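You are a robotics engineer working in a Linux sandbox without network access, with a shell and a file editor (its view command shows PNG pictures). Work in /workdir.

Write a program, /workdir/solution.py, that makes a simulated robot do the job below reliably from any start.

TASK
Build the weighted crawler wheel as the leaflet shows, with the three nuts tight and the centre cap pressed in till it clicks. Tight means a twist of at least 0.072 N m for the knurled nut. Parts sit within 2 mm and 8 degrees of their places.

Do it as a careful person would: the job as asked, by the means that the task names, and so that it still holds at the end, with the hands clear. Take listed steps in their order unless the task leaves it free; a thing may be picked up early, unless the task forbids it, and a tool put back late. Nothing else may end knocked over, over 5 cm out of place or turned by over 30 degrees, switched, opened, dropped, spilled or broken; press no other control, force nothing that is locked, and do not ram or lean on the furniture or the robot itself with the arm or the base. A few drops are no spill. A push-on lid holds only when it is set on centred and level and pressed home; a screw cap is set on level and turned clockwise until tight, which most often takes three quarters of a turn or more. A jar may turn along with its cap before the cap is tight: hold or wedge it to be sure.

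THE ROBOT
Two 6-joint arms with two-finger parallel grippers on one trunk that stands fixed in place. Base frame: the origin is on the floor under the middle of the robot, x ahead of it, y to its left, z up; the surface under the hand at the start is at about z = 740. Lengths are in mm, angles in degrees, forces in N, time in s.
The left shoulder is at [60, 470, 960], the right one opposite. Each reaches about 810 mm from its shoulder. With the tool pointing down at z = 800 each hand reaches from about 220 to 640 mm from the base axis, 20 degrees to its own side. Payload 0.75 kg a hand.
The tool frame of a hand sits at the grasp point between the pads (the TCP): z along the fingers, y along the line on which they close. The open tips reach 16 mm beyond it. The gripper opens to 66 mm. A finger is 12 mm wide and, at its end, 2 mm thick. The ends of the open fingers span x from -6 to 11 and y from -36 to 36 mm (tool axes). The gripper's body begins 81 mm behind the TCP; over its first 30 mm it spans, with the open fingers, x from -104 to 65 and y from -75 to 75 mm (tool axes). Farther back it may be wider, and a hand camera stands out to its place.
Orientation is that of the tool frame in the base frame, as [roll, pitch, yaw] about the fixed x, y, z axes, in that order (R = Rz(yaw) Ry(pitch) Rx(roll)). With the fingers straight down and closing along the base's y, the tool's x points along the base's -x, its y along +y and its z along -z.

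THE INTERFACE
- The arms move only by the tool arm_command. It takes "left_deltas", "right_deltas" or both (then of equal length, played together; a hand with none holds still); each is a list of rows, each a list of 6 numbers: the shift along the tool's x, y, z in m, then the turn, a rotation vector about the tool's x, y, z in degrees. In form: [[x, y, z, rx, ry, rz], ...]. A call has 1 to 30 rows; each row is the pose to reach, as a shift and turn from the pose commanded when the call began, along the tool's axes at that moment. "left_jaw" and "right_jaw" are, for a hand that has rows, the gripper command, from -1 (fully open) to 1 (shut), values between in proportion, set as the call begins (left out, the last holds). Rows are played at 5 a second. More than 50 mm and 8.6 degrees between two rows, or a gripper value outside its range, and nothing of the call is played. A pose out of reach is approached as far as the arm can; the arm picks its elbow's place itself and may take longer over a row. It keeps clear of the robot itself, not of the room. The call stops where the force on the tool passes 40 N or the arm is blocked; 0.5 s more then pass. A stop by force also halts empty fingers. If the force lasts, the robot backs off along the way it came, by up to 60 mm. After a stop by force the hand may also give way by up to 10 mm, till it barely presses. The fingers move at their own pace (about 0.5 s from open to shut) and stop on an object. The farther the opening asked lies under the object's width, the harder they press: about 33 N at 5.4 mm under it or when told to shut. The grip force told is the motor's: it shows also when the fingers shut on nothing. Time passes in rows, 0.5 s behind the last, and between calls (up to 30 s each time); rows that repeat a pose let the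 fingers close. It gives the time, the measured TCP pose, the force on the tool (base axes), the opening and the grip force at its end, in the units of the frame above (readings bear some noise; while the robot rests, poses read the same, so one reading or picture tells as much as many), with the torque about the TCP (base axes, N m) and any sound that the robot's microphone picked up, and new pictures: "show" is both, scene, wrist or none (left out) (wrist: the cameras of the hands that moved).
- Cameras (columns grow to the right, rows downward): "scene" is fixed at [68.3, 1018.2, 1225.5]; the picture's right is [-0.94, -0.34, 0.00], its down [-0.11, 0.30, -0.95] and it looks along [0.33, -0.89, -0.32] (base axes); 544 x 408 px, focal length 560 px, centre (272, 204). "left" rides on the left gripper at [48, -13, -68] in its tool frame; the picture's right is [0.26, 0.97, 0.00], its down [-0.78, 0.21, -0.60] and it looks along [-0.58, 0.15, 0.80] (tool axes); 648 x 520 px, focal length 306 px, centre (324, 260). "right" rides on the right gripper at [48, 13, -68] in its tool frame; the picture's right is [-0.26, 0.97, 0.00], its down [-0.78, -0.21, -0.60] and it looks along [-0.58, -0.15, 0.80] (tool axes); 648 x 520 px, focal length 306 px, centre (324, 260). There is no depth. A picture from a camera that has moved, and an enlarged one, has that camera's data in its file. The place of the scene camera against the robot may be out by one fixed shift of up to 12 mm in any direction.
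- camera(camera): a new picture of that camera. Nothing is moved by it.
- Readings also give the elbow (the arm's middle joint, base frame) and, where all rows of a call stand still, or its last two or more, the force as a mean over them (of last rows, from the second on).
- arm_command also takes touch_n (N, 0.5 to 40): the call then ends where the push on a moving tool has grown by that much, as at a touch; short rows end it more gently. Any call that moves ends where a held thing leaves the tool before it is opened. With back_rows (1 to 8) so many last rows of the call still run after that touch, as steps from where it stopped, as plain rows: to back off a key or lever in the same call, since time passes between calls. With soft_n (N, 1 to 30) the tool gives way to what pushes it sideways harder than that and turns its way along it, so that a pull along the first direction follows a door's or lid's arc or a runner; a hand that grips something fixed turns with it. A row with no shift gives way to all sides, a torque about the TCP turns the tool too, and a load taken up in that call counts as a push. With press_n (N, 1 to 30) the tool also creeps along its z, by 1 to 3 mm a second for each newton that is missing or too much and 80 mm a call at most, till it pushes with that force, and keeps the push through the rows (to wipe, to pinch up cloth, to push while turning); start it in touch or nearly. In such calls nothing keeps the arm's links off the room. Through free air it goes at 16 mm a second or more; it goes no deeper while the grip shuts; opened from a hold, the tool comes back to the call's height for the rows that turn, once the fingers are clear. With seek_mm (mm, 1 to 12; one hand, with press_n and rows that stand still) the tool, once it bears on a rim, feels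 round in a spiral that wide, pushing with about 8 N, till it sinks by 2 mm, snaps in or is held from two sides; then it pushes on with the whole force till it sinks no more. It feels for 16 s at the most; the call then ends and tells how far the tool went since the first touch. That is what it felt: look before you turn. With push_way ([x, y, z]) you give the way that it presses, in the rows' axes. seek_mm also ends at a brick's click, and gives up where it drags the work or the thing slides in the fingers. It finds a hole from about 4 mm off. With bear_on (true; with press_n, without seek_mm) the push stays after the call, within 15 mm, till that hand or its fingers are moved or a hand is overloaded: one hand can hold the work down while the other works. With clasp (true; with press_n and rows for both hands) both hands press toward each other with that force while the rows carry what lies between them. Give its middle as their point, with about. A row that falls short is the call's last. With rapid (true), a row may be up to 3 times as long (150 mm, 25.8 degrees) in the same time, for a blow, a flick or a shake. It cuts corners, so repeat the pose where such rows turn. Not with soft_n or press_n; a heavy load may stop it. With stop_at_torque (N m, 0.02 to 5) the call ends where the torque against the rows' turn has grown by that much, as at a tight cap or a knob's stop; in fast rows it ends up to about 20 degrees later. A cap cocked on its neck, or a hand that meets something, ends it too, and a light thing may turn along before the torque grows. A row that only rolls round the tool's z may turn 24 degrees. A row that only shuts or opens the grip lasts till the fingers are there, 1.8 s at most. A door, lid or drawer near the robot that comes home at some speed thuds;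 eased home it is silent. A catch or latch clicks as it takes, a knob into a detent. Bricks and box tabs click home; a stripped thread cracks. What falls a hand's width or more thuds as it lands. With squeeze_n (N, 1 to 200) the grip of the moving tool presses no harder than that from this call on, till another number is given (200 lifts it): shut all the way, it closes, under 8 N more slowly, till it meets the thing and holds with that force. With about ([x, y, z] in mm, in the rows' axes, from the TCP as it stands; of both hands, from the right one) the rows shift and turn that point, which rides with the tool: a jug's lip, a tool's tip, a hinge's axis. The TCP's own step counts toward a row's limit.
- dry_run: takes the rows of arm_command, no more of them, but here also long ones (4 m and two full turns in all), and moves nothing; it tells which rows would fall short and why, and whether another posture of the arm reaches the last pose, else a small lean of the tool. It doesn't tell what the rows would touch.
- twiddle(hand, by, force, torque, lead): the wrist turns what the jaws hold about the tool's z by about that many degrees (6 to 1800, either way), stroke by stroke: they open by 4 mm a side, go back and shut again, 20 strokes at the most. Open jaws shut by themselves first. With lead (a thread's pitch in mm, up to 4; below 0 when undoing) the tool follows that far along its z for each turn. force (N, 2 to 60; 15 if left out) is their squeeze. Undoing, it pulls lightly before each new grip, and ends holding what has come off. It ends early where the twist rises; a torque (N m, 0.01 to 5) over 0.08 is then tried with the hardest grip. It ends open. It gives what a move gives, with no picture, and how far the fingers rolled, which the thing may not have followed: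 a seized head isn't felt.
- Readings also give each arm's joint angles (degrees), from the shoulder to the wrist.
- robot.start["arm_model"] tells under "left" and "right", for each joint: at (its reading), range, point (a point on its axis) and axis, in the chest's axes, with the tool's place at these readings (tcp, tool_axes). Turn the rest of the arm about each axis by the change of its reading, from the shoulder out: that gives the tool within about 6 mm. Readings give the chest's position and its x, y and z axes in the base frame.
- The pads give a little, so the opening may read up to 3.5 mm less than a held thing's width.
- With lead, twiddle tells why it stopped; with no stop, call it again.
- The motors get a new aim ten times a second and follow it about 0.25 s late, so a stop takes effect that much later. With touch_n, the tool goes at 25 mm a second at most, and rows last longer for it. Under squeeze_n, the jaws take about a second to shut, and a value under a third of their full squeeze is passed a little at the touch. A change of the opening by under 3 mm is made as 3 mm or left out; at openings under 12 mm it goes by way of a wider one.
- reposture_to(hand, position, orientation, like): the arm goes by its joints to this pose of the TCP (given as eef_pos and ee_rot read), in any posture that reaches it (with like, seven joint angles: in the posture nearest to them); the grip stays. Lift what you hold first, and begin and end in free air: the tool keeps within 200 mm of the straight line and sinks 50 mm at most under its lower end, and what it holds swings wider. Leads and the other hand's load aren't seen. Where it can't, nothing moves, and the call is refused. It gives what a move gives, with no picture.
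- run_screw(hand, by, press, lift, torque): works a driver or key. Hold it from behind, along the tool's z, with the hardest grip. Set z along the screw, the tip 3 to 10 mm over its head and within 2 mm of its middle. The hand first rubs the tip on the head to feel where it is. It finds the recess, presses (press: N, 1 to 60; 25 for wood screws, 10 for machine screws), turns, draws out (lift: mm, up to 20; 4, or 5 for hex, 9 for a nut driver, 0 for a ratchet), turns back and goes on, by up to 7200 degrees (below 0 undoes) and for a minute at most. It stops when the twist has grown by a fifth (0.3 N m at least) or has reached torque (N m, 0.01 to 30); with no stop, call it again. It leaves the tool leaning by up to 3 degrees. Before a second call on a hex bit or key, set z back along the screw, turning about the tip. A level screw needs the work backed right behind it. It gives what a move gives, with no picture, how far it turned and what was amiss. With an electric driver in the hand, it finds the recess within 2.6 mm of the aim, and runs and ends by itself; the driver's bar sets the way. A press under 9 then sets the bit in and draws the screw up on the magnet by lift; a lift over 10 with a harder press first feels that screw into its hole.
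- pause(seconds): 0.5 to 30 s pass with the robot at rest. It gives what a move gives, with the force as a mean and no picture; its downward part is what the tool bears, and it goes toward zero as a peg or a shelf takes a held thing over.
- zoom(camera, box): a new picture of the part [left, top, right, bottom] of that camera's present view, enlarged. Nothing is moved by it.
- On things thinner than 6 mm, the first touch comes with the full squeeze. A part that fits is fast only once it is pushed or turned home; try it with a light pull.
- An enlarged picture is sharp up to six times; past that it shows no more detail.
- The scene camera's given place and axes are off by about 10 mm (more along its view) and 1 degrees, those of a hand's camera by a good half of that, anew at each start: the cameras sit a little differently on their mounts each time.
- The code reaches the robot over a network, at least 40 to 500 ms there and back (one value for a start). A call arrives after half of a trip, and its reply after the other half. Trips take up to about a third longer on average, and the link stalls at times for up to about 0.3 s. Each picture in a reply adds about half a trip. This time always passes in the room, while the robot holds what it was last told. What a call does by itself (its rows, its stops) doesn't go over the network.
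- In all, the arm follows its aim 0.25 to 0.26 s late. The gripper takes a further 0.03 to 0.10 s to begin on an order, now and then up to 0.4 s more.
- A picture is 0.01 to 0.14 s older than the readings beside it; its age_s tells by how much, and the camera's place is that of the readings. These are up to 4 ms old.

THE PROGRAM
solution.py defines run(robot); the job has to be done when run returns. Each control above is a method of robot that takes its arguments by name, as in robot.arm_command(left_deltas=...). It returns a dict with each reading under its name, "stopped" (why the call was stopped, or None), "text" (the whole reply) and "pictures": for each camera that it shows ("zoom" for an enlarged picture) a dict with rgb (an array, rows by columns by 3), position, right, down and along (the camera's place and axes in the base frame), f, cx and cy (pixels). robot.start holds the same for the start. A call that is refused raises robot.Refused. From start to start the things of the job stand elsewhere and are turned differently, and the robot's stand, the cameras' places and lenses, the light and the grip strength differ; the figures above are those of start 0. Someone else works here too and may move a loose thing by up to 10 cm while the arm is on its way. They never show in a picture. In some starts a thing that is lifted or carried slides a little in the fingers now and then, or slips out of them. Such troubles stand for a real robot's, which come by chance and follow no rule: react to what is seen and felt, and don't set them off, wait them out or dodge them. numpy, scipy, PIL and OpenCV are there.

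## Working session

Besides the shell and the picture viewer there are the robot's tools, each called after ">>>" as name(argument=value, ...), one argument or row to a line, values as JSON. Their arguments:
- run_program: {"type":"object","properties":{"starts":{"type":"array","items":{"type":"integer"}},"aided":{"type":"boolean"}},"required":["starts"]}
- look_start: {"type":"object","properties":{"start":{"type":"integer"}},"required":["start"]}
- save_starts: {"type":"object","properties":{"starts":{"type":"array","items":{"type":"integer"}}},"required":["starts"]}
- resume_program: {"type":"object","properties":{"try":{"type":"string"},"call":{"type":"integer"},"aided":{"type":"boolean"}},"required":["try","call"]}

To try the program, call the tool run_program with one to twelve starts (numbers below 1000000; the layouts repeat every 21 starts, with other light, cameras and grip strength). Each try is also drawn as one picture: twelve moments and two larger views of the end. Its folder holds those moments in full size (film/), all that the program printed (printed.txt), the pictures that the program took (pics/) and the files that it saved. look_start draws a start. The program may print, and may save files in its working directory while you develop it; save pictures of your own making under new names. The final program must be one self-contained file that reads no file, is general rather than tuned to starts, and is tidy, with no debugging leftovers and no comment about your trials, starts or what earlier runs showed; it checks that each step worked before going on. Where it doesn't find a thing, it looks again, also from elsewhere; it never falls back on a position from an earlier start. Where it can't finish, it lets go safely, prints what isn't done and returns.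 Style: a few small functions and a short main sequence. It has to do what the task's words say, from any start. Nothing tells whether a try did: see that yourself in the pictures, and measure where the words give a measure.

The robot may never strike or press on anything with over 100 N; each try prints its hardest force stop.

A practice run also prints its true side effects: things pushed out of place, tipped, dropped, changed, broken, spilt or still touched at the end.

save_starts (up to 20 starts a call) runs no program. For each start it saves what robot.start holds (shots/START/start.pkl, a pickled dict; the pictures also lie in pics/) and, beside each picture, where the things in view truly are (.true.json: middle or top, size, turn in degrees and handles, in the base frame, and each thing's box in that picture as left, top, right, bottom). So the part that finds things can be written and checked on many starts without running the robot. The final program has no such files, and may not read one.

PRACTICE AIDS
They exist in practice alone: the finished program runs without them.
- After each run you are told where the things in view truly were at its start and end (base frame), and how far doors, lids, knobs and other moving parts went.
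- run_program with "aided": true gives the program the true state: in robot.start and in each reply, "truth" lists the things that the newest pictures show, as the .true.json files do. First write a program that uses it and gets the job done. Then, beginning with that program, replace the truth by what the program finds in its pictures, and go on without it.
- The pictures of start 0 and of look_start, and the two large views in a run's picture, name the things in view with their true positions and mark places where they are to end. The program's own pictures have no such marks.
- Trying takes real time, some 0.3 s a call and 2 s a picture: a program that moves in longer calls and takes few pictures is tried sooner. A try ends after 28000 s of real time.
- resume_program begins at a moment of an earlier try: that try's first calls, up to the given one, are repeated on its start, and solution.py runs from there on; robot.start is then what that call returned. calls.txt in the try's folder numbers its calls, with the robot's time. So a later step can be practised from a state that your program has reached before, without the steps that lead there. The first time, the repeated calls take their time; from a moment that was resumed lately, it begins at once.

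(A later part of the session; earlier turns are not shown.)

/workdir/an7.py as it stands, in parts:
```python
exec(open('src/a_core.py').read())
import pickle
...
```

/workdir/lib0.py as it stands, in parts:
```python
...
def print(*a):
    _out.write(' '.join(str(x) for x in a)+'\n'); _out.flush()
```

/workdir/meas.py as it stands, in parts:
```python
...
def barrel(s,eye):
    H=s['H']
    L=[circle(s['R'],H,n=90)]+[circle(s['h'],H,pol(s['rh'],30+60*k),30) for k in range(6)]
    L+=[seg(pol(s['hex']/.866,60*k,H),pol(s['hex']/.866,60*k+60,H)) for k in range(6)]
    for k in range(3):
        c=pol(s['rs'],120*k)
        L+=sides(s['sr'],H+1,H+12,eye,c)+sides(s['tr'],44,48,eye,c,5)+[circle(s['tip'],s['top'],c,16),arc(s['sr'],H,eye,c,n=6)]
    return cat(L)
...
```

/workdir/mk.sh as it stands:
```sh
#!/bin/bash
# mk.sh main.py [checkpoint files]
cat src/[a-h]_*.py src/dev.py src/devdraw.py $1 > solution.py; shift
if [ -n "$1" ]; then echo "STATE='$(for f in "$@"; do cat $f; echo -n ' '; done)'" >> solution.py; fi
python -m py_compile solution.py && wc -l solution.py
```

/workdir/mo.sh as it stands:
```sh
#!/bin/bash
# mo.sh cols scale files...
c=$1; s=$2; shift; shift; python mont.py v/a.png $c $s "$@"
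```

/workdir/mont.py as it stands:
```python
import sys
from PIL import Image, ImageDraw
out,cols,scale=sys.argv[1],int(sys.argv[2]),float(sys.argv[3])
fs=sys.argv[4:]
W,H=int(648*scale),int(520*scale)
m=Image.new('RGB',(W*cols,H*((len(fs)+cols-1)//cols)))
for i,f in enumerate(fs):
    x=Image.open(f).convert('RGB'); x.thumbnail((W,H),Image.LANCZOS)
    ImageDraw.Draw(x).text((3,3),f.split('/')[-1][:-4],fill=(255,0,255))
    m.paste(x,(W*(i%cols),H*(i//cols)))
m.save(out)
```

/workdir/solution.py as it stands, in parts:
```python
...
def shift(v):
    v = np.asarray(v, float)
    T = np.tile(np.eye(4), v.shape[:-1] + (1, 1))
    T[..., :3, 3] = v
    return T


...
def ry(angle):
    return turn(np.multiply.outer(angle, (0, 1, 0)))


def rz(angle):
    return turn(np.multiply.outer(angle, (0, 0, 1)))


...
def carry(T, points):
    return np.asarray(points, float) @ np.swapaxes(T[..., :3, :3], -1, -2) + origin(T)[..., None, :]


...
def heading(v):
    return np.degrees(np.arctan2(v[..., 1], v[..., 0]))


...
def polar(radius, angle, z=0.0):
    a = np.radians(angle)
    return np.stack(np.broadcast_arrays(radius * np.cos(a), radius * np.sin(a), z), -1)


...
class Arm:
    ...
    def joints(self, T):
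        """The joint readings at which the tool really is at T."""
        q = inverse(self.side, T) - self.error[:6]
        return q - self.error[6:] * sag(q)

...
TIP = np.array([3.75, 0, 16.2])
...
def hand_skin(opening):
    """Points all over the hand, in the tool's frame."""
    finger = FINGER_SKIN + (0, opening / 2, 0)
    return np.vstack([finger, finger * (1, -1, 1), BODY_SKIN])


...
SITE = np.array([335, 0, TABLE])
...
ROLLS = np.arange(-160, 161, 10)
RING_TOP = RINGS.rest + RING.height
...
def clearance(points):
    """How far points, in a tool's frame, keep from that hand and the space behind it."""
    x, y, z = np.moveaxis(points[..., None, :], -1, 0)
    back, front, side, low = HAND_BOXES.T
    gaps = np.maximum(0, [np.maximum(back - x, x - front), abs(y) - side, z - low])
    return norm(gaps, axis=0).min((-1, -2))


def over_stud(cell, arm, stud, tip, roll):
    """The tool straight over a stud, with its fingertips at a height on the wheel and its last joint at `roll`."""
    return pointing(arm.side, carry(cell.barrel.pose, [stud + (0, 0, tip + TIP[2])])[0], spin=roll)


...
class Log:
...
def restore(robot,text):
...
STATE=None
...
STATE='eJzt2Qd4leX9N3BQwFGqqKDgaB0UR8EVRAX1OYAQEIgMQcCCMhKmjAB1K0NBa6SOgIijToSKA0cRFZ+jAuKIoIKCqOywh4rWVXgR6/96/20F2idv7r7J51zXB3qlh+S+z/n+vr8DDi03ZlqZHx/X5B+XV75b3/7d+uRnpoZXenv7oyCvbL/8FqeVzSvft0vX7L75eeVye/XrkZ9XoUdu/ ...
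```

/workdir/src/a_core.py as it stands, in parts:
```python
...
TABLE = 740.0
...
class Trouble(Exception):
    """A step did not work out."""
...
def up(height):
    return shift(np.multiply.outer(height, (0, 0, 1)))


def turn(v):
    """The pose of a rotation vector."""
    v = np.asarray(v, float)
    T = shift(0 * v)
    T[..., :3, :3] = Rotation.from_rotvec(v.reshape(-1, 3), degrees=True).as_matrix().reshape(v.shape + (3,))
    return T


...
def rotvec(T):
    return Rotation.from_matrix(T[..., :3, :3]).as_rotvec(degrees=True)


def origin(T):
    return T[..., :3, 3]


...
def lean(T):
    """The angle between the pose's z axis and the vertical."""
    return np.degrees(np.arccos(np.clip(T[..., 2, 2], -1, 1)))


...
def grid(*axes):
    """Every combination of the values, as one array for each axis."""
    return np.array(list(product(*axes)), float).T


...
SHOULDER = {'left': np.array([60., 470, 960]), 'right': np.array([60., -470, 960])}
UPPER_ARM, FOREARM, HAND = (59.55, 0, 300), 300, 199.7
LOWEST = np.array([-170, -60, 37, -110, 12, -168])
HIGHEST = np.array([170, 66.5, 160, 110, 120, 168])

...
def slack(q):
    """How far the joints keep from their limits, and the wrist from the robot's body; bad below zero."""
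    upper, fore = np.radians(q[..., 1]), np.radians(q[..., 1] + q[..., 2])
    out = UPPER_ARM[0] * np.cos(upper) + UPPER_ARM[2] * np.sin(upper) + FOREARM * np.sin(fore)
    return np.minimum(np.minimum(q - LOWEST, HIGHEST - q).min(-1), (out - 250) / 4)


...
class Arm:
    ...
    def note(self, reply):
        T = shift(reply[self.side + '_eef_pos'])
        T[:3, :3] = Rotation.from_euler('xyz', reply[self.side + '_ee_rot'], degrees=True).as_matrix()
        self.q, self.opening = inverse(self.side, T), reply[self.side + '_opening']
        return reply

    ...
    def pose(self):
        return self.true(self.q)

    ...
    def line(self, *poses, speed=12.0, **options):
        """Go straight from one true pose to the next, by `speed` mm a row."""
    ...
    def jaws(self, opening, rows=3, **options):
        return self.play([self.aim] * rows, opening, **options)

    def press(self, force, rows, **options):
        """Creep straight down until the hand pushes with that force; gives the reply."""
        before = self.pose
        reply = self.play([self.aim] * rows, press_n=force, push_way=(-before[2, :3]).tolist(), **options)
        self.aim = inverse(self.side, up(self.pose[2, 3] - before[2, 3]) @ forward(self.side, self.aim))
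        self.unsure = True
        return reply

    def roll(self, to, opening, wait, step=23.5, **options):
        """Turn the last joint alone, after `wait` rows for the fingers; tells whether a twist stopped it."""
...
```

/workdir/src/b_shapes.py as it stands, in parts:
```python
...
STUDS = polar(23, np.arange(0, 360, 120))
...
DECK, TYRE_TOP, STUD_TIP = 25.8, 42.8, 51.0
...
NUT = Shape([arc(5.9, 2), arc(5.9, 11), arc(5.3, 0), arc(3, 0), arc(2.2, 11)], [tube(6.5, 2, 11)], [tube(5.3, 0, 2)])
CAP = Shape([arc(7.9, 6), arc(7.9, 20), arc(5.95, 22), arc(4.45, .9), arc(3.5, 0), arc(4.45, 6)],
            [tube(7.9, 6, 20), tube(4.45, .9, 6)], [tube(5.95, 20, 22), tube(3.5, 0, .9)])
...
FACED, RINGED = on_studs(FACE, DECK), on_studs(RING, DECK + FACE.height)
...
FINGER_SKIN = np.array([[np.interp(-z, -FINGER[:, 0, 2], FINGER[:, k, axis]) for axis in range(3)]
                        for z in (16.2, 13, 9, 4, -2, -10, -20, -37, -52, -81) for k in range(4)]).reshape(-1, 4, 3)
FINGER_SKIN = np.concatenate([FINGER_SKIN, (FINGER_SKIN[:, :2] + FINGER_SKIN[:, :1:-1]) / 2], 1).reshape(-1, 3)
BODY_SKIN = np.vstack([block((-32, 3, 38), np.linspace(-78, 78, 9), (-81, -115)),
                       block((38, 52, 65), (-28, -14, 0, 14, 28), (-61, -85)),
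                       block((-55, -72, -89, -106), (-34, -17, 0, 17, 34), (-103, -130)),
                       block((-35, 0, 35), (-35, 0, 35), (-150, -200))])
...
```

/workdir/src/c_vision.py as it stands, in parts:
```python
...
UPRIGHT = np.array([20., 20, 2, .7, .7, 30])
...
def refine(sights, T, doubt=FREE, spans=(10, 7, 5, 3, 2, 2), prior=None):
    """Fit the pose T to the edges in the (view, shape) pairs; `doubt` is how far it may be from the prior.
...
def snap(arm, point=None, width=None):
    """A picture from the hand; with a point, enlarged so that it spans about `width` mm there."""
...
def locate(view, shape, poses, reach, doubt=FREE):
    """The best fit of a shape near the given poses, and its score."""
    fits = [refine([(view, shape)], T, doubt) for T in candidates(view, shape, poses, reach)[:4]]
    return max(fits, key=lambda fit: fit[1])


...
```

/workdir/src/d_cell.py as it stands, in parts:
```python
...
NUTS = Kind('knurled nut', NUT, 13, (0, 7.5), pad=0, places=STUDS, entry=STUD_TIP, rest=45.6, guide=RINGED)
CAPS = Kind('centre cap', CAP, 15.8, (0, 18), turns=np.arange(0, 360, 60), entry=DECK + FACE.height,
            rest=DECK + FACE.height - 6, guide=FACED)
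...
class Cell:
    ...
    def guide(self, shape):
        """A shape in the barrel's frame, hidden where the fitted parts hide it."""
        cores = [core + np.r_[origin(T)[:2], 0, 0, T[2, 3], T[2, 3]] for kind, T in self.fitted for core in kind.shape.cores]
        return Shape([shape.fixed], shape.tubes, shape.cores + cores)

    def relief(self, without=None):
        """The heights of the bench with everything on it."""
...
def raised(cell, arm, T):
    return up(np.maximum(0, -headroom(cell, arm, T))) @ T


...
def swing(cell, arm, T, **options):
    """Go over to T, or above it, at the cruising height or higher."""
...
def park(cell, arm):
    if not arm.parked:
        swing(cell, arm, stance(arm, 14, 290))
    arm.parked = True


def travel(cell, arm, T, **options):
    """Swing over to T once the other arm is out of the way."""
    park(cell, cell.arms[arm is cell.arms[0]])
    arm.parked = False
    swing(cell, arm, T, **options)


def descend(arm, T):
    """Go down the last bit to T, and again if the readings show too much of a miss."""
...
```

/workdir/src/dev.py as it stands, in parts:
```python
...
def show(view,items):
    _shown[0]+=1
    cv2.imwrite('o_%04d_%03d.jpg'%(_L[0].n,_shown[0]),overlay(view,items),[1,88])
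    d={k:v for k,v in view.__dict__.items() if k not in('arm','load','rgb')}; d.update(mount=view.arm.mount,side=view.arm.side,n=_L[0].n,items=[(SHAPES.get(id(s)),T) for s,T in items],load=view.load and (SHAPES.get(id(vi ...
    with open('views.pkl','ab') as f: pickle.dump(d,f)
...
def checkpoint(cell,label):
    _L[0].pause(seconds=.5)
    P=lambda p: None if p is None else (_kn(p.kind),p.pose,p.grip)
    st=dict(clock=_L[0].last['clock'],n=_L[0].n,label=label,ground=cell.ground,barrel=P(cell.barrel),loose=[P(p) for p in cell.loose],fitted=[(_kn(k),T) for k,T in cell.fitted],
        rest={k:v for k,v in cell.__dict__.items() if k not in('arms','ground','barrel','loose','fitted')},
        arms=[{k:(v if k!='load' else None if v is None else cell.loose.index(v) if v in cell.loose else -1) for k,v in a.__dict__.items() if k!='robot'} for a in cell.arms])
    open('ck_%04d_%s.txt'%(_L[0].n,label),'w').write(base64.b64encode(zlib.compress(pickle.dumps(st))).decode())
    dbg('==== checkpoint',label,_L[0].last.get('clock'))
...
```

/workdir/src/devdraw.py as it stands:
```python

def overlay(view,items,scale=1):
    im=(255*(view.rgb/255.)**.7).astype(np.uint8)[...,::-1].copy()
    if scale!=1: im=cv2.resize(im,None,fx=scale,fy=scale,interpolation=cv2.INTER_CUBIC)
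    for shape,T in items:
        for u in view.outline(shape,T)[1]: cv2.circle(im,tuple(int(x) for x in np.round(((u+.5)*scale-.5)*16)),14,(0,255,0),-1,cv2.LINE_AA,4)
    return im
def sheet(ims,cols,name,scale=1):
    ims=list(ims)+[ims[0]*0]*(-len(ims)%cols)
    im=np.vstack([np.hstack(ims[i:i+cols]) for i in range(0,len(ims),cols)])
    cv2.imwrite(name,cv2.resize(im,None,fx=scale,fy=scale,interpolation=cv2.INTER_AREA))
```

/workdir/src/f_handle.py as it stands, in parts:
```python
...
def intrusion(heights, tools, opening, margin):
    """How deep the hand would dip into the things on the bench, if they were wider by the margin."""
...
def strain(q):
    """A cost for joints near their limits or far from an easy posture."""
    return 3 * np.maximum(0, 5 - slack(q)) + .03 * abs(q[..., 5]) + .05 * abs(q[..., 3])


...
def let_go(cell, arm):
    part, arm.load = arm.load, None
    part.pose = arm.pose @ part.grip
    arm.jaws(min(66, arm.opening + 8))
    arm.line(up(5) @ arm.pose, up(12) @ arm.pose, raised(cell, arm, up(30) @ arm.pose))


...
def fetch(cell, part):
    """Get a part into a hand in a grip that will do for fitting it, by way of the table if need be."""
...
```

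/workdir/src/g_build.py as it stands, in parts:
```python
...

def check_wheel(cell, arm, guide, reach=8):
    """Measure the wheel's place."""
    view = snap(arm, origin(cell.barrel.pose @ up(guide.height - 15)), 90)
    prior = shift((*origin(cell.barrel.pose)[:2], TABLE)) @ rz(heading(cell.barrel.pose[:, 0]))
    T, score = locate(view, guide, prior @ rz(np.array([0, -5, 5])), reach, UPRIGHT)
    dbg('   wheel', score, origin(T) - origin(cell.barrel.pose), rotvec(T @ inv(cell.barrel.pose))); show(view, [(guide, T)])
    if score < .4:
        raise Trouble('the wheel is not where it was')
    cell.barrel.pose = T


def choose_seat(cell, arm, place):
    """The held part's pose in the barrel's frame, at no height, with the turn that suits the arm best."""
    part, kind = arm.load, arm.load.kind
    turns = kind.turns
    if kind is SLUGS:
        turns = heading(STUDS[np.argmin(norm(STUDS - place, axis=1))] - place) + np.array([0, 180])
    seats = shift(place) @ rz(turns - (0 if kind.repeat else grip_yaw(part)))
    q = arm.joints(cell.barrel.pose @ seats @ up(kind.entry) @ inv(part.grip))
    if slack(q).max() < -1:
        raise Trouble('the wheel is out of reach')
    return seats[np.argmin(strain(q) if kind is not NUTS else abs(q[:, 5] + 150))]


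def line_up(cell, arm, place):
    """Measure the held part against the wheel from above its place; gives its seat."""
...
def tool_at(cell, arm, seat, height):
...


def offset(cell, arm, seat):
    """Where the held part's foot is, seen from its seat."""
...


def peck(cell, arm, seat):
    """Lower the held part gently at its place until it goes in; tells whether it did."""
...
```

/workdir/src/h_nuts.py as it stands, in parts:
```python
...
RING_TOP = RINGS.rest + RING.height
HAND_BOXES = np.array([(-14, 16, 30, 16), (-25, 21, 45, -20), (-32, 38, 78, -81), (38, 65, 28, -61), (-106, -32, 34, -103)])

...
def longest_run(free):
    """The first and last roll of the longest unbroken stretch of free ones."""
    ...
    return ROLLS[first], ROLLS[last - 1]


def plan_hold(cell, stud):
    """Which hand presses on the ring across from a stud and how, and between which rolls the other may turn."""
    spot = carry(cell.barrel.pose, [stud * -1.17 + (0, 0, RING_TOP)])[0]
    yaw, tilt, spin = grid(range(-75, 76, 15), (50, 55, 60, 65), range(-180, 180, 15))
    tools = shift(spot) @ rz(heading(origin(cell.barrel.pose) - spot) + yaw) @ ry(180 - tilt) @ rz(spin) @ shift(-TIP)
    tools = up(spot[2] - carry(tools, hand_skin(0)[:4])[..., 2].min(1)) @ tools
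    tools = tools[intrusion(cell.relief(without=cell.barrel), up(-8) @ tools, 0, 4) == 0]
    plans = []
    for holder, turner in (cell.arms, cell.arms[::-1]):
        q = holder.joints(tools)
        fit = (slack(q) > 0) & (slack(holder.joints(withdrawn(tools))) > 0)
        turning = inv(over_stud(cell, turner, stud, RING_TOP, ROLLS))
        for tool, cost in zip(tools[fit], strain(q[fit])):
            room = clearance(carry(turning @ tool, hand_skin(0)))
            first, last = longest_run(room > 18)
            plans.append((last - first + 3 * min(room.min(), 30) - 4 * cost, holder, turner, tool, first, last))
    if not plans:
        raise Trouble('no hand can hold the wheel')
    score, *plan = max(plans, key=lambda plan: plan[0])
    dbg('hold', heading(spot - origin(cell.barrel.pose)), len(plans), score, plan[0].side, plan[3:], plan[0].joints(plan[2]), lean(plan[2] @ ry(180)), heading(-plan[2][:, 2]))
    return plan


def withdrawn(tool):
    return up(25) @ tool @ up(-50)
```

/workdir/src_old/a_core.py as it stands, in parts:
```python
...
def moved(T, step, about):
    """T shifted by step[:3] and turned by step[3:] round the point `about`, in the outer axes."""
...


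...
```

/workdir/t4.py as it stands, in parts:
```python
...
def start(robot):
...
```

```bash
cd /workdir && cat > off2.py <<'E'
import sys,os
os.chdir('/tmp'); exec(open('/workdir/solution.py').read())
class R: start={}; Refused=Exception
rb=Log(R()); c=restore(rb,STATE); c.setbacks=0
dbg=print
np.set_printoptions(precision=0,linewidth=250)
c.barrel.pose=shift(SITE)
stud=polar(23,-60); spot=carry(c.barrel.pose,[stud*-1.17+(0,0,RING_TOP)])[0]
turning=inv(over_stud(c,c.arms[1],stud,RING_TOP,ROLLS[::2]))
for tilt in (55,65,70,75):
  for spin in range(-180,1,30):
    tool=shift(spot)@rz(heading(SITE-spot))@ry(180-tilt)@rz(spin)@shift(-TIP)
    P=carry(tool,hand_skin(0))
    print(tilt,spin,'low %.0f'%(P[:,2].min()-740),clearance(carry(turning@tool,hand_skin(0))),c.arms[0].joints(tool))
E
python off2.py
```

```text
55 -180 low 24 [ 3.  3.  3. 11. 11. 11. 11.  7.  3.  3.  3.  3.  7.  9. 12.  7.  3.] [ -60.   33.  122. -179.   29.   -2.]
55 -150 low 22 [ 0.  0. 13. 16.  6.  6.  7.  7.  0.  0.  0.  7. 10.  8.  9.  7.  8.] [ -60.   33.  122. -179.   29.   27.]
55 -120 low 31 [ 1.  3.  4. 16.  0.  0.  0.  8. 10.  1.  3.  0. 13. 11. 16. 13. 10.] [ -59.   33.  122. -178.   29.   57.]
55 -90 low 37 [ 6.  5. 13.  0.  0.  0.  0.  0.  8.  6.  5.  7.  8. 16. 20. 14.  5.] [ -59.   32.  122. -178.   28.   87.]
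55 -60 low 32 [ 3.  0. 11.  8.  0.  0.  4.  8.  0.  3.  0.  9. 15. 11. 15. 12. 12.] [ -59.   32.  122. -178.   28.  117.]
55 -30 low 35 [ 1.  9.  6.  6.  0.  0.  0.  0. 12.  4.  9.  6. 11. 18. 17. 18. 14.] [ -60.   32.  122. -179.   28.  147.]
55 0 low 40 [ 4.  3.  2.  0.  0.  0.  0.  0.  5.  4.  1.  2.  8. 16. 19. 14.  4.] [ -60.   32.  122. -179.   28.  178.]
65 -180 low -3 [15. 14. 14. 23. 21. 23. 22. 20. 15. 16. 14. 13. 21. 25. 28. 23. 17.] [ -60.   38.  125. -179.   47.   -2.]
65 -150 low -6 [14. 11. 16. 24. 16. 17. 21. 18.  9. 14. 11. 14. 22. 24. 26. 21. 18.] [ -60.   38.  125. -179.   46.   28.]
65 -120 low 9 [18. 16. 17. 23.  6.  1.  1. 20. 15. 18. 16. 15. 21. 29. 31. 27. 18.] [ -59.   37.  125. -179.   46.   58.]
65 -90 low 16 [18. 17. 16.  8.  7.  7.  9. 13. 16. 18. 17. 15. 20. 29. 33. 28. 18.] [ -59.   37.  125. -179.   46.   88.]
65 -60 low 10 [17. 18. 15. 17.  1.  1. 12. 21. 16. 17. 18. 14. 20. 25. 28. 26. 19.] [ -59.   37.  125. -179.   45.  118.]
65 -30 low 17 [17. 17. 15. 18. 14.  6.  6. 15. 15. 17. 17. 14. 20. 29. 29. 28. 20.] [ -60.   37.  125. -179.   45.  148.]
65 0 low 23 [17. 16. 15.  8.  0.  5.  4. 16. 15. 17. 16. 14. 21. 29. 32. 27. 18.] [ -60.   36.  125. -179.   45.  178.]
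70 -180 low -17 [18. 17. 16. 23. 30. 32. 30. 21. 15. 18. 17. 14. 21. 29. 32. 28. 19.] [ -60.   41.  125. -179.   55.   -2.]
70 -150 low -19 [18. 17. 16. 24. 25. 27. 29. 20. 15. 18. 17. 15. 22. 30. 32. 28. 18.] [ -60.   41.  125. -179.   55.   28.]
70 -120 low -1 [19. 17. 17. 23. 11.  9.  7. 20. 16. 19. 17. 16. 21. 30. 32. 28. 18.] [ -59.   40.  125. -179.   55.   58.]
70 -90 low 6 [18. 17. 16. 16. 13. 15. 16. 20. 16. 18. 17. 16. 20. 30. 33. 28. 18.] [ -59.   40.  125. -179.   54.   88.]
70 -60 low -1 [18. 18. 16. 23.  7.  8. 17. 21. 16. 18. 18. 15. 21. 29. 33. 28. 19.] [ -59.   40.  125. -179.   54.  118.]
70 -30 low 9 [18. 17. 16. 22. 24. 19. 18. 22. 15. 18. 17. 14. 20. 29. 32. 29. 20.] [ -60.   40.  125. -179.   54.  148.]
70 0 low 14 [18. 17. 16. 20. 13. 18. 15. 21. 15. 18. 17. 14. 21. 29. 32. 28. 19.] [ -60.   39.  125. -179.   54.  178.]
75 -180 low -30 [18. 17. 16. 23. 32. 35. 30. 21. 16. 18. 17. 15. 21. 30. 33. 28. 19.] [ -60.   44.  125. -179.   63.   -2.]
75 -150 low -32 [18. 17. 17. 24. 33. 34. 30. 20. 16. 18. 17. 15. 22. 31. 32. 28. 18.] [ -60.   44.  125. -179.   63.   28.]
75 -120 low -12 [19. 17. 17. 23. 18. 20. 16. 20. 16. 19. 17. 16. 21. 30. 33. 28. 19.] [ -59.   44.  125. -179.   63.   58.]
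75 -90 low -5 [18. 17. 17. 23. 22. 25. 24. 20. 16. 18. 17. 16. 21. 30. 33. 28. 19.] [ -59.   43.  125. -179.   62.   88.]
75 -60 low -11 [18. 18. 16. 23. 17. 19. 23. 21. 16. 18. 18. 15. 21. 30. 33. 28. 19.] [ -59.   43.  125. -179.   62.  118.]
75 -30 low 1 [18. 18. 16. 23. 32. 31. 29. 22. 16. 18. 18. 15. 21. 30. 33. 29. 20.] [ -60.   43.  125. -179.   62.  148.]
75 0 low 6 [18. 17. 16. 23. 25. 30. 27. 21. 16. 18. 17. 15. 21. 30. 33. 28. 19.] [ -60.   43.  125. -179.   62.  178.]
```

```bash
cd /workdir && python - <<'E'
s=open('src/h_nuts.py').read()
s=s.replace("HAND_BOXES = np.array([(-14, 16, 30, 16), (-25, 21, 45, -20), (-32, 38, 78, -81), (38, 65, 28, -61), (-106, -32, 34, -103)])",
"""HAND_BOXES = np.array([(-7, 12, 20, 16), (-14, 16, 29, 0), (-21, 21, 39, -20), (-25, 21, 44, -37),
                       (-32, 38, 78, -81), (38, 65, 28, -61), (-106, -32, 34, -103)])""")
s=s.replace("(50, 55, 60, 65)","(55, 60, 64, 68, 72)").replace("room > 18","room > 15")
open('src/h_nuts.py','w').write(s)
E
cat > off2.py <<'E'
import sys,os
os.chdir('/tmp'); exec(open('/workdir/solution.py').read())
class R: start={}; Refused=Exception
rb=Log(R()); c=restore(rb,STATE); c.setbacks=0
np.set_printoptions(precision=0,linewidth=250)
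def dbg(*a): print(*['%.0f'%x if isinstance(x,float) else x for x in a])
c.barrel.pose=shift(SITE)
for a in range(0,181,15):
    t=time.time()
    try: plan_hold(c,polar(23,a))
    except Trouble: print('none')
E
./mk.sh t5.py runs/018_start21/ck_0309_ring.txt && python off2.py
```

```text
1253 solution.py
none
none
hold -150 59 1 right [np.int64(-140), np.int64(-100)] [  40.   46.  105.  104.   63. -153.] 72 -75
hold -135 119 41 right [np.int64(-160), np.int64(-80)] [  39.   46.  105.  103.   63. -153.] 72 -75
hold -120 190 122 right [np.int64(-160), np.int64(-10)] [  38.   46.  105.  102.   64. -152.] 72 -75
hold -105 257 147 right [np.int64(-160), np.int64(-10)] [  37.   47.  104.  101.   64. -152.] 72 -75
hold -90 251 331 right [np.int64(-160), np.int64(160)] [  37.   47.  103.  100.   64. -151.] 72 -75
hold -75 238 336 right [np.int64(-160), np.int64(160)] [  35.   53.   87.   82.   74. -140.] 72 -60
hold -60 234 337 right [np.int64(-160), np.int64(160)] [  34.   54.   85.   81.   74. -139.] 72 -60
hold -45 223 337 right [np.int64(-160), np.int64(160)] [  34.   55.   82.   81.   74. -137.] 72 -60
hold -30 265 299 right [np.int64(-160), np.int64(160)] [  35.   65.   60.   69.   88. -128.] 72 -45
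hold -15 313 116 right [np.int64(10), np.int64(160)] [  37.   62.   60.   63.   84. -109.] 64 -45
hold -0 327 88 right [np.int64(0), np.int64(160)] [  36.   65.   56.   67.   86. -109.] 68 -45
```

```bash
cd /workdir && python - <<'E'
s=open('src/a_core.py').read()
s=s.replace("[-170, -60, 37, -110, 12, -168]","[-170, -60, 37, -165, 12, -168]").replace("[170, 66.5, 160, 110, 120, 168]","[170, 66.5, 160, 165, 120, 168]")
open('src/a_core.py','w').write(s)
s=open('src/h_nuts.py').read()
s=s.replace("""    tools = up(spot[2] - carry(tools, hand_skin(0)[:4])[..., 2].min(1)) @ tools
    tools = tools[intrusion(cell.relief(without=cell.barrel), up(-8) @ tools, 0, 4) == 0]
""","""    heights = carry(tools, hand_skin(0)[:-len(BODY_SKIN)])[..., 2]
    tools = (up(spot[2] - heights.min(1)) @ tools)[heights.min(1) > spot[2] - 5]
    tools = tools[intrusion(cell.relief(without=cell.barrel), up(-8) @ tools, 0, 4) == 0]
""")
open('src/h_nuts.py','w').write(s)
E
./mk.sh t5.py runs/018_start21/ck_0309_ring.txt && python off2.py; python - <<'E'
import pickle
d=pickle.load(open('/workdir/shots/0/start.pkl','rb'))
print([j['range'] for j in d['arm_model']['left']['joints']] if 'joints' in d['arm_model']['left'] else d['arm_model']['left'])
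E
```

```text
1254 solution.py
hold 180 24 -36 left [np.int64(-160), np.int64(-160)] [ -56.   34.  117. -146.   28.   54.] 55 105
hold -165 49 -16 right [np.int64(-130), np.int64(-90)] [  46.   43.  115.  128.   58. -164.] 72 -90
hold -150 95 49 right [np.int64(-160), np.int64(-80)] [ 52.  38. 121. 151.  46. -80.] 64 -105
hold -135 146 117 right [np.int64(-160), np.int64(0)] [  44.   43.  116.  126.   59. -164.] 72 -90
hold -120 201 146 right [np.int64(-160), np.int64(0)] [  43.   43.  116.  125.   59. -163.] 72 -90
hold -105 262 325 right [np.int64(-160), np.int64(160)] [  42.   43.  115.  123.   59. -163.] 72 -90
hold -90 264 331 right [np.int64(-160), np.int64(160)] [  37.   47.  103.  100.   64. -151.] 72 -75
hold -75 260 336 right [np.int64(-160), np.int64(160)] [  35.   53.   87.   82.   74. -140.] 72 -60
hold -60 255 337 right [np.int64(-160), np.int64(160)] [  34.   54.   85.   81.   74. -139.] 72 -60
hold -45 233 337 right [np.int64(-160), np.int64(160)] [  34.   55.   82.   81.   74. -137.] 72 -60
hold -30 270 299 right [np.int64(-160), np.int64(160)] [  35.   65.   60.   69.   88. -128.] 72 -45
hold -15 271 117 right [np.int64(10), np.int64(160)] [  37.   62.   60.   63.   84. -109.] 64 -45
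hold -0 271 89 right [np.int64(0), np.int64(160)] [  36.   65.   56.   67.   86. -109.] 68 -45
{'at': [61.94, 27.53, 0.01, 47.03, 0.17, 106.4, 61.67], 'range': [[-175.0, 175.0], [-104.0, 70.0], [0.0, 0.0], [2.0, 178.0], [-175.0, 175.0], [-105.0, 126.0], [-175.0, 175.0]], 'point': [[60.0, 470.0, -48.1], [60.0, 470.0, 0.0], [60.0, 470.0, 0.0], [150.1, 301.0, 238.5], [240.7, 130.9, 291.8], [286.1, 45.9, 318.4], [285.0, 47.3, 213.7]], 'axis': [[0.0, 0.0, -1.0], [0.8825, 0.4704, 0.0], [0.0, 0.0, 0.0], [0.8825, 0.4704, 0.0], [-0.4534, 0.8506, -0.2662], [0.8828, 0.4697, -0.0028], [0.0104, -0.0135, 0.9999]], 'slides': [False, False, False, False, False, False, False], 'tcp': [284.1, 48.6, 118.7], 'tool_axes': [[-0.9999, 0.0047, 0.0096], [0.0048, 0.9999, 0.0134], [-0.0096, 0.0135, -0.9999]]}
```

```bash
cd /workdir && python - <<'E'
s=open('src/a_core.py').read()
s=s.replace("37, -165, 12","37, -140, 12").replace("160, 165, 120","160, 140, 120")
open('src/a_core.py','w').write(s)
s=open('src/h_nuts.py').read()
i=s.index('def plan_hold')
s=s[:i]+'''def withdrawn(tool):
    return up(25) @ tool @ up(-50)


def plan_hold(cell, stud):
    """Which hand presses on the ring across from a stud and how, and between which rolls the other may turn."""
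    aside, yaw, tilt, spin = grid((-20, 0, 20), range(-75, 76, 15), (56, 64, 68, 72), range(-180, 180, 15))
    spots = carry(cell.barrel.pose, polar(27, heading(-stud) + aside, RING_TOP))
    tools = shift(spots) @ rz(heading(origin(cell.barrel.pose) - spots) + yaw) @ ry(180 - tilt) @ rz(spin) @ shift(-TIP)
    dip = spots[:, 2] - carry(tools, FINGER_SKIN[:60] * [[[1, 1, 1]], [[1, -1, 1]]] .__class__ if False else hand_skin(0)[:-len(BODY_SKIN)])[..., 2].min(1)
    tools = (up(dip) @ tools)[dip < 5]
    tools = tools[intrusion(cell.relief(without=cell.barrel), up(-8) @ tools, 0, 4) == 0]
    plans = []
    for holder, turner in (cell.arms, cell.arms[::-1]):
        q = holder.joints(tools)
        fit = (slack(q) > 0) & (slack(holder.joints(withdrawn(tools))) > 0)
        turning = inv(over_stud(cell, turner, stud, RING_TOP, ROLLS))
        for tool, cost in zip(tools[fit], strain(q[fit])):
            room = clearance(carry(turning @ tool, hand_skin(0)))
            first, last = longest_run(room > 15)
            plans.append((last - first + 3 * min(room.min(), 30) - 4 * cost, holder, turner, tool, first, last))
    if not plans:
        raise Trouble('no hand can hold the wheel')
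    score, *plan = max(plans, key=lambda plan: plan[0])
    dbg('hold', heading(origin(cell.barrel.pose) - carry(cell.barrel.pose, [stud])[0]), len(plans), score, plan[0].side, plan[3:], plan[0].joints(plan[2]), lean(plan[2] @ ry(180)), heading(-plan[2][:, 2]))
    return plan


def hold_down(cell, arm, tool):
    """Set the shut fingertips on the wheel and keep them pressing."""
    travel(cell, arm, withdrawn(tool), opening=0)
    arm.line(up(25) @ tool, up(10) @ tool, up(4) @ tool)
    dbg('   above', origin(arm.pose) - origin(tool), arm.robot.last[arm.side + '_ft_force'])
    arm.press(6, 12, bear_on=True)
    dbg('   rests', origin(arm.pose) - origin(tool), arm.robot.last[arm.side + '_ft_force'])
'''
s=s.replace("FINGER_SKIN[:60] * [[[1, 1, 1]], [[1, -1, 1]]] .__class__ if False else ","")
open('src/h_nuts.py','w').write(s)
E
cat > t5.py <<'E'
def rep(c,arm,stud,r,tag):
    s=arm.side; o=c.arms[arm is c.arms[0]]; o.note(r)
    dbg(tag,'tip',origin(inv(c.barrel.pose@shift(stud))@arm.pose@up(TIP[2])),'q5 %.1f aim %.1f'%(arm.q[5],arm.aim[5]),'open',arm.opening,r[s+'_gripper_force'],'F',r[s+'_ft_force'],'M',r[s+'_moment'],'| other',origin(o.pose),r[o.side+'_ft_force'])
def nutlook(c,arm,place):
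    v=snap(arm,origin(c.barrel.pose@shift(place)@up(50)),75); v.load=None
    R,s1=refine([(v,RINGED)],c.barrel.pose,UPRIGHT,(20,10,7,5,3,2))
    T,s2=locate(v,NUT,[R@shift(place)@up(48)],3,np.array([.2,.2,4,.5,.5,1])); dbg('      look',s1,s2,'wheel',origin(R)-origin(c.barrel.pose),rotvec(R@inv(c.barrel.pose)),'nut',origin(inv(R)@T)-place); show(v,[(RINGED,R),(NUT,T)])
    dbg('      truth',[(t['name'][:5],t['centre'],t['yaw'],t['tilt']) for t in arm.robot.truth or [] if t['name'] in('knurled nut','wheel barrel') and abs(t['centre'][1])<80])
def start_nut(c,place,n):
    part=min((p for p in c.loose if p.kind is NUTS),key=lambda p:norm(p.middle-SITE))
    arm=fetch(c,part); seat=line_up(c,arm,place)
    peck(c,arm,seat); rep(c,arm,place,arm.robot.last,'on')
    arm.line(up(NUTS.entry-2-offset(c,arm,seat)[2])@arm.pose) if 0 else None
    for i in range(n):
        arm.roll(160,0,3,squeeze_n=10); rep(c,arm,place,arm.last,'turn')
        arm.roll(-160 if i<n-1 else 0,24,2); rep(c,arm,place,arm.last,'  back'); nutlook(c,arm,place)
    arm.jaws(24,squeeze_n=200); let_go(c,arm); c.loose.remove(part); c.fitted.append((NUTS,seat@up(NUTS.rest)))
    return arm
def tighten(c,stud,sq,tq,top):
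    holder,arm,tool,first,last=plan_hold(c,stud)
    hold_down(c,holder,tool)
    mid=(first+last)/2; arm.parked=False
    T=raised(c,arm,over_stud(c,arm,stud,STUD_TIP+20,mid))
    swing(c,arm,shift(polar(120,heading(SHOULDER[arm.side]-origin(T))))@T,opening=24); arm.line(T)
    cv2.imwrite('scene%d.jpg'%arm.robot.n,arm.robot.camera(camera='scene')['pictures']['scene']['rgb'][...,::-1])
    check_wheel(c,arm,c.guide(RINGED))
    descend(arm,over_stud(c,arm,stud,RING_TOP+3,mid)); rep(c,arm,stud,arm.robot.last,'down')
    turned=0
    while turned<2600:
        arm.roll(first,24,2); rep(c,arm,stud,arm.last,'  back'); nutlook(c,arm,stud)
        st=arm.roll(last,0,5,squeeze_n=sq,stop_at_torque=tq); turned+=arm.q[5]-first; rep(c,arm,stud,arm.last,'turn %d'%turned)
        if st or abs(arm.last[arm.side+'_moment'][2])>.07: break
    arm.roll(first,24,2); nutlook(c,arm,stud); arm.jaws(0,rows=6,squeeze_n=200); rep(c,arm,stud,arm.robot.last,'grip')
    for i in range(min(25,int((last-first)/4))):
        arm.roll(arm.aim[5]+4,0,0,step=1); rep(c,arm,stud,arm.last,'tight')
        if abs(arm.last[arm.side+'_moment'][2])>top: break
    for k in range(3): r=arm.note(arm.robot.pause(seconds=.5)); rep(c,arm,stud,r,'   pause')
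    arm.jaws(24); nutlook(c,arm,stud)
    arm.line(up(10)@arm.pose,raised(c,arm,up(25)@arm.pose)); T=arm.pose; arm.line(shift(polar(120,heading(SHOULDER[arm.side]-origin(T))))@T)
    holder.note(arm.robot.last); holder.line(up(12)@holder.pose,withdrawn(tool)); rep(c,arm,stud,arm.robot.last,'away'); park(c,holder)
    travel(c,arm,T,opening=66); check_wheel(c,arm,c.guide(RINGED),12)
def run(robot):
    robot=Log(robot); c=restore(robot,STATE); c.setbacks=0
    try:
        start_nut(c,STUDS[1],2); checkpoint(c,'nuton')
        tighten(c,STUDS[1],10,.06,.16); checkpoint(c,'nut')
    except Exception: dbg(traceback.format_exc()); return
    try:
        for a in c.arms: a.load=None; a.jaws(30,squeeze_n=200)
        part=[p for p in c.loose if p.kind is CAPS][0]
        arm=fetch(c,part); seat=line_up(c,arm,CAPS.places[0]); checkpoint(c,'capover'); P=CAPS.places[0]
        arm.line(*tool_at(c,arm,seat,np.array([63,48,44])))
        for k in range(3):
            arm.line(*tool_at(c,arm,seat,CAPS.entry+np.array([4,4,3,2,.5,-1,-3,-4.5]))); rep(c,arm,P,robot.last,'peck %s'%offset(c,arm,seat))
            if offset(c,arm,seat)[2]<CAPS.entry-1.5: break
        show(snap(arm,origin(arm.pose@arm.load.grip),60),[])
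        for f in(4,8,12,16,22):
            r=arm.press(f,6); rep(c,arm,P,r,'press %d %s'%(f,offset(c,arm,seat)))
        show(snap(arm,origin(arm.pose@arm.load.grip),60),[])
        let_go(c,arm); show(snap(arm,origin(c.barrel.pose@up(45)),80),[(CAP,c.barrel.pose@seat@up(CAPS.rest))])
    except Exception: dbg(traceback.format_exc())
E
./mk.sh t5.py runs/018_start21/ck_0309_ring.txt && python off2.py
```

```text
1281 solution.py
hold 180 71 -22 left [np.int64(-160), np.int64(-160)] [ -47.   37.  111. -105.   39.    5.] 56 85
hold -165 105 7 right [np.int64(-140), np.int64(-90)] [  43.   44.  113.  119.   60. -160.] 72 -85
hold -150 195 119 right [np.int64(-160), np.int64(0)] [  42.   44.  113.  117.   60. -160.] 72 -85
hold -135 295 138 right [np.int64(-160), np.int64(0)] [  41.   44.  112.  116.   60. -159.] 72 -85
hold -120 386 158 right [np.int64(-160), np.int64(0)] [  40.   44.  111.  115.   60. -159.] 72 -85
hold -105 442 327 right [np.int64(-160), np.int64(160)] [  39.   45.  110.  114.   60. -158.] 72 -85
hold -90 486 332 right [np.int64(-160), np.int64(160)] [  35.   50.   96.   92.   67. -146.] 72 -70
hold -75 487 337 right [np.int64(-160), np.int64(160)] [  35.   53.   87.   82.   74. -140.] 72 -60
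hold -60 490 338 right [np.int64(-160), np.int64(160)] [  34.   54.   85.   81.   74. -139.] 72 -60
hold -45 501 338 right [np.int64(-160), np.int64(160)] [  34.   59.   74.   73.   82. -134.] 72 -50
hold -30 520 337 right [np.int64(-160), np.int64(160)] [  34.   60.   71.   73.   83. -133.] 72 -50
hold -15 545 149 right [np.int64(20), np.int64(160)] [  35.   61.   68.   73.   83. -131.] 72 -50
hold -0 572 123 right [np.int64(10), np.int64(160)] [  36.   60.   67.   70.   81. -113.] 68 -50
```

>>> resume_program(
  try="018_start21",
  call=309,
  aided=true,
)

```text
start 21: the program ran to its end; ended at 651 s after 30 calls; force stops 0; side effects: bl tyre is still touched; picture: runs/020_start21/film.png
truly, at the start (base frame, mm): wheel barrel middle [568.0, -83.0, 765.0], turned -81.0 degrees; brass slug middle [506.0, 118.0, 762.0], turned -89.0 degrees; brass slug middle [533.0, -192.0, 755.0], turned 91.0 degrees; brass slug middle [550.0, 63.0, 762.0], turned 147.0 degrees; brass slug middle [514.0, -154.0, 755.0], turned 52.0 degrees; brass slug middle [584.0, 31.0, 762.0], turned 30.0 degrees; brass slug middle [477.0, -70.0, 755.0], turned -99.0 degrees; hex hub middle [600.0, 144.0, 760.0], turned 173.0 degrees; spoked face middle [466.0, 282.0, 747.0], turned -108.0 degrees; crawler tyre middle [590.0, -288.0, 768.0], turned -86.0 degrees; bead ring middle [464.0, -288.0, 757.0], turned -92.0 degrees; knurled nut middle [436.0, -503.0, 745.0], turned 152.0 degrees; knurled nut middle [316.0, -277.0, 745.0], turned 169.0 degrees; knurled nut middle [279.0, -330.0, 745.0], turned -46.0 degrees; centre cap middle [437.0, -445.0, 755.0], turned 78.0 degrees; wheel tyre board middle [530.0, -345.0, 747.0], turned -92.0 degrees
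truly, at the end (base frame, mm): wheel barrel middle [311.0, -5.0, 766.0], turned -131.0 degrees; brass slug middle [550.0, 63.0, 762.0], turned 147.0 degrees; brass slug middle [514.0, -154.0, 755.0], turned 52.0 degrees; brass slug middle [584.0, 31.0, 762.0], turned 30.0 degrees; brass slug middle [329.0, -9.0, 759.0], turned 133.0 degrees; hex hub middle [311.0, -5.0, 757.0], turned 49.0 degrees; spoked face middle [312.0, -5.0, 773.0], turned 109.0 degrees; crawler tyre middle [312.0, -5.0, 764.0], turned -67.0 degrees; bead ring middle [312.0, -6.0, 785.0], turned -131.0 degrees; knurled nut middle [316.0, 17.0, 795.0], turned 59.0 degrees; knurled nut middle [279.0, -330.0, 745.0], turned -46.0 degrees; wheel weight board middle [536.0, 108.0, 747.0], turned -89.0 degrees; wheel tyre board middle [530.0, -345.0, 747.0], turned -92.0 degrees; blue phase lead middle [604.0, 317.0, 750.0]; leaflet middle [801.0, -130.0, 873.0], turned -88.0 degrees
```

```bash
cd /workdir; cat runs/020_start21/dbg.txt | cut -c1-260
```

```text
[309 0s c1] grip for knurled nut right -33.16 direct True tilt 0.00 [ 37.35  22.21 126.51  -0.25  31.82  -9.14]
[312 583s c1]    observe knurled nut right 0.81 [ 316.78 -275.69  738.91] [ 0.69 -2.53 -0.59] 1.27
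[312 583s c1] grip for knurled nut right -35.25 direct True tilt 0.00 [ 36.93  22.2  126.76  -0.25  31.59  -9.56]
[314 588s c1]       descend [-0.19  0.42 -0.03]
[315 589s c1]    shut 11.80
[319 602s c2]    grip 0.78 11.80 [ 1.48 -0.09 18.37] [ 1.38 -0.05 -0.81] [ 0.81  0.74 -0.02]
[320 602s c2]    wheel 0.82 [-1.21  1.98 -0.16] [ 1.01 -0.33  0.72]
[321 605s c2]    over [-0.51  1.2  54.64]
[322 608s c2]    peck [-0.35 -0.66 50.86] [-3.6, -8.1, 2.1]
[322 608s c2] on tip [-0.74  0.16 53.05] q5 -147.1 aim -147.3 open 11.80 32.80 F [-3.6, -8.1, 2.1] M [0.2, -0.1, 0.03] | other [341.61 399.35 950.93] [-0.2, 0.3, -0.8]
[323 612s c2] turn tip [ 0.03  0.68 52.54] q5 159.5 aim 160.0 open 11.80 9.90 F [-2.7, -5.4, 0.0] M [0.26, -0.01, 0.02] | other [341.61 399.35 950.93] [0.2, -0.1, 0.0]
[324 617s c2]   back tip [-0.66  0.09 51.04] q5 -159.5 aim -160.0 open 23.60 0.10 F [-4.1, -7.1, -0.8] M [0.21, 0.0, -0.02] | other [341.61 399.35 950.93] [-0.3, 0.3, 0.2]
[325 617s c2]       look 0.31 0.78 wheel [ 0.07  1.48 -0.67] [0.1  0.1  0.19] nut [-0.97  0.43 49.22]
[325 617s c2]       truth [('wheel', [327.0, -3.0, 765.0], -91.0, 0), ('knurl', [316.0, 18.0, 795.0], 14.0, 0)]
[326 622s c2] turn tip [-0.28  0.16 51.04] q5 159.7 aim 160.0 open 11.80 9.40 F [-2.2, -5.7, 0.3] M [0.04, 0.09, -0.03] | other [341.61 399.35 950.93] [0.8, 0.3, -1.6]
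[327 625s c2]   back tip [-0.18  0.31 52.24] q5 0.3 aim 0.0 open 23.60 0.00 F [-3.4, -7.4, -0.4] M [-0.02, -0.07, 0.06] | other [341.61 399.35 950.93] [-0.7, -0.9, 0.0]
[328 625s c2]       look 0.30 0.86 wheel [-0.01 -0.19 -0.34] [-0.1   0.21  0.69] nut [ 1.09  1.09 49.08]
[328 625s c2]       truth [('wheel', [311.0, -5.0, 765.0], -131.0, 0), ('knurl', [316.0, 17.0, 795.0], 59.0, 0)]
[332 632s c2] ==== checkpoint nuton 631.50
[332 632s c3] hold -31.06 526 336.74 right [np.int64(-160), np.int64(160)] [  35.01   59.21   72.88   74.48   80.61 -132.99] 72.00 -52.19
[334 640s c3]    above [1.16 0.65 4.16] [0.0, -0.6, -1.7]
[335 643s c3]    rests [ 5.27  3.87 -3.44] [-7.5, -5.2, 10.5]
[339 650s c3]    wheel 0.37 [-5.84 -3.11 -0.29] [-0.29  0.83 -3.45]
[339 650s c3] Traceback (most recent call last):
  File "solution.py", line 1265, in run
    tighten(c,STUDS[1],10,.06,.16); checkpoint(c,'nut')
    ~~~~~~~^^^^^^^^^^^^^^^^^^^^^^^
  File "solution.py", line 1245, in tighten
    check_wheel(c,arm,c.guide(RINGED))
    ~~~~~~~~~~~^^^^^^^^^^^^^^^^^^^^^^^
  File "solution.py", line 1017, in check_wheel
    raise Trouble('the wheel is not where it was')
<run_path>.Trouble: the wheel is not where it was
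```

```bash
cd /workdir && ls runs/020_start21 runs/020_start21/pics && ./mo.sh 3 0.8 runs/020_start21/o_0320* runs/020_start21/o_0325* runs/020_start21/o_0328* runs/020_start21/o_0339* runs/020_start21/scene*.jpg; cat runs/020_start21/printed.txt
```

```text
runs/020_start21:
calls.txt
ck_0332_nuton.txt
dbg.txt
film
film.png
o_0312_001.jpg
o_0319_002.jpg
o_0320_003.jpg
o_0325_004.jpg
o_0328_005.jpg
o_0339_006.jpg
pics
printed.txt
scene337.jpg
solution.py
views.pkl

runs/020_start21/pics:
361_zoom.json
361_zoom.png
368_zoom.json
368_zoom.png
369_zoom.json
369_zoom.png
375_zoom.json
375_zoom.png
378_zoom.json
378_zoom.png
389_scene.json
389_scene.png
390_zoom.json
390_zoom.png
```

View /workdir/v/a.png

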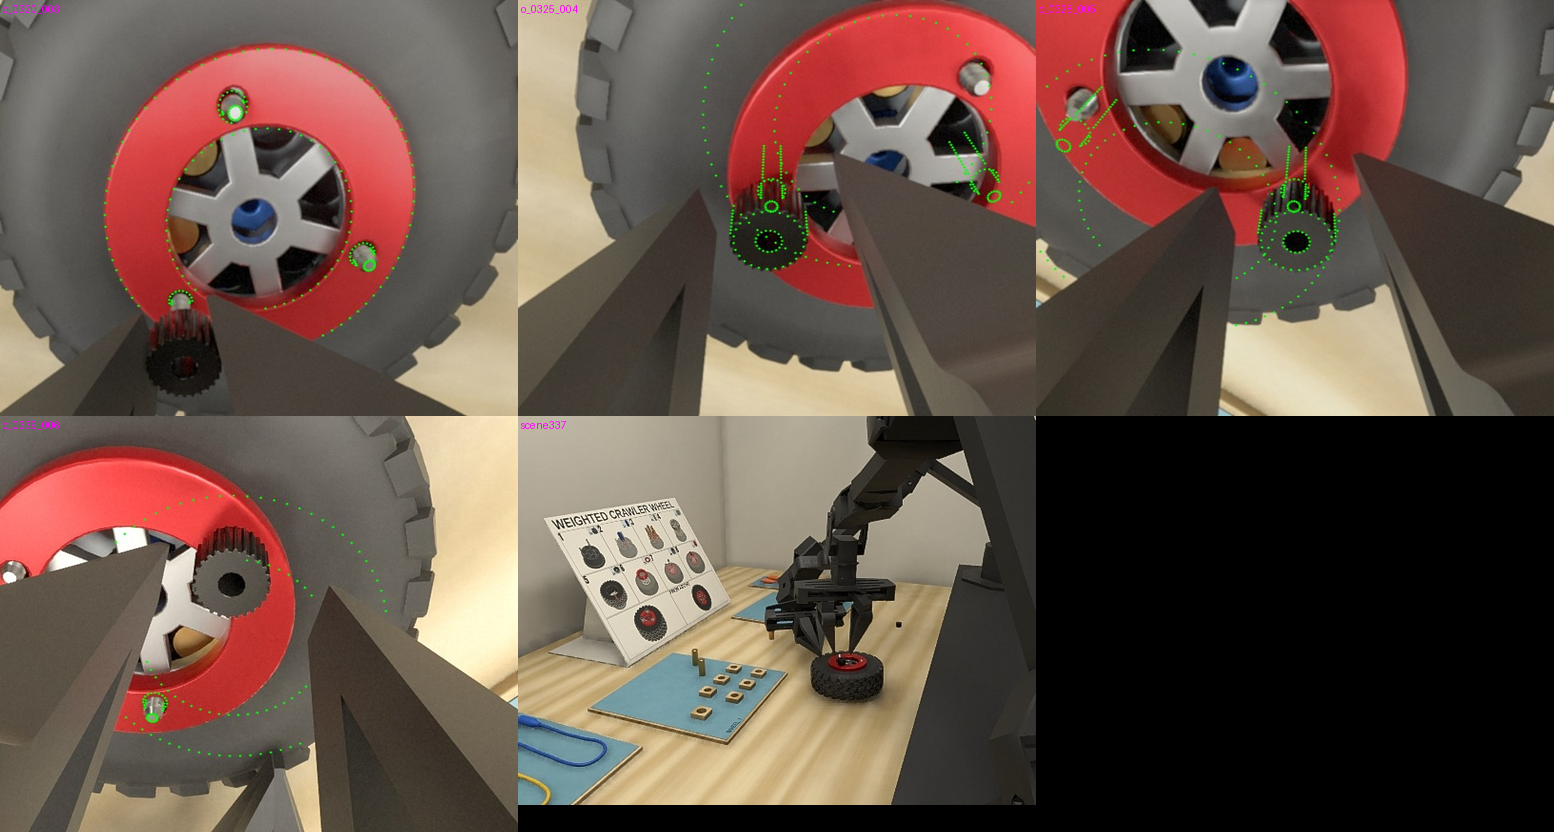

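```bash
cd /workdir
python - <<'E'
s=open('src/g_build.py').read()
i=s.index('def check_wheel'); j=s.index('def choose_seat')
s=s[:i]+'''def check_wheel(cell, arm, guide):
    """Measure the wheel's place, with a wider search if it has been moved."""
    for width, reach, turns in ((90, 8, [0, -5, 5]), (170, 45, range(-56, 60, 7)), (90, 8, [0, -5, 5])):
        view = snap(arm, origin(cell.barrel.pose @ up(guide.height - 15)), width)
        prior = shift((*origin(cell.barrel.pose)[:2], TABLE)) @ rz(heading(cell.barrel.pose[:, 0]))
        T, score = locate(view, guide, prior @ rz(np.array(turns)), reach, UPRIGHT)
        dbg('   wheel', width, score, origin(T) - origin(cell.barrel.pose), rotvec(T @ inv(cell.barrel.pose))); show(view, [(guide, T)])
        if score > .5:
            cell.barrel.pose = T
            if width < 100:
                return
    raise Trouble('the wheel is not where it was')


'''+s[j:]
open('src/g_build.py','w').write(s)
s=open('t5.py').read()
s=s.replace("""    for i in range(n):
        arm.roll(160,0,3,squeeze_n=10); rep(c,arm,place,arm.last,'turn')
        arm.roll(-160 if i<n-1 else 0,24,2); rep(c,arm,place,arm.last,'  back'); nutlook(c,arm,place)
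    arm.jaws(24,squeeze_n=200); let_go(c,arm); c.loose.remove(part); c.fitted.append((NUTS,seat@up(NUTS.rest)))
""","""    arm.roll(arm.aim[5]+120,0,3,squeeze_n=10); rep(c,arm,place,arm.last,'turn')
    arm.jaws(24,squeeze_n=200); nutlook(c,arm,place); let_go(c,arm); c.loose.remove(part); c.fitted.append((NUTS,seat@up(NUTS.entry-1.5)))
    arm.jaws(66); check_wheel(c,arm,c.guide(RINGED))
""").replace("check_wheel(c,arm,c.guide(RINGED),12)","check_wheel(c,arm,c.guide(RINGED))")
open('t5.py','w').write(s)
E
./mk.sh t5.py runs/018_start21/ck_0309_ring.txt
```

```text
1283 solution.py
```

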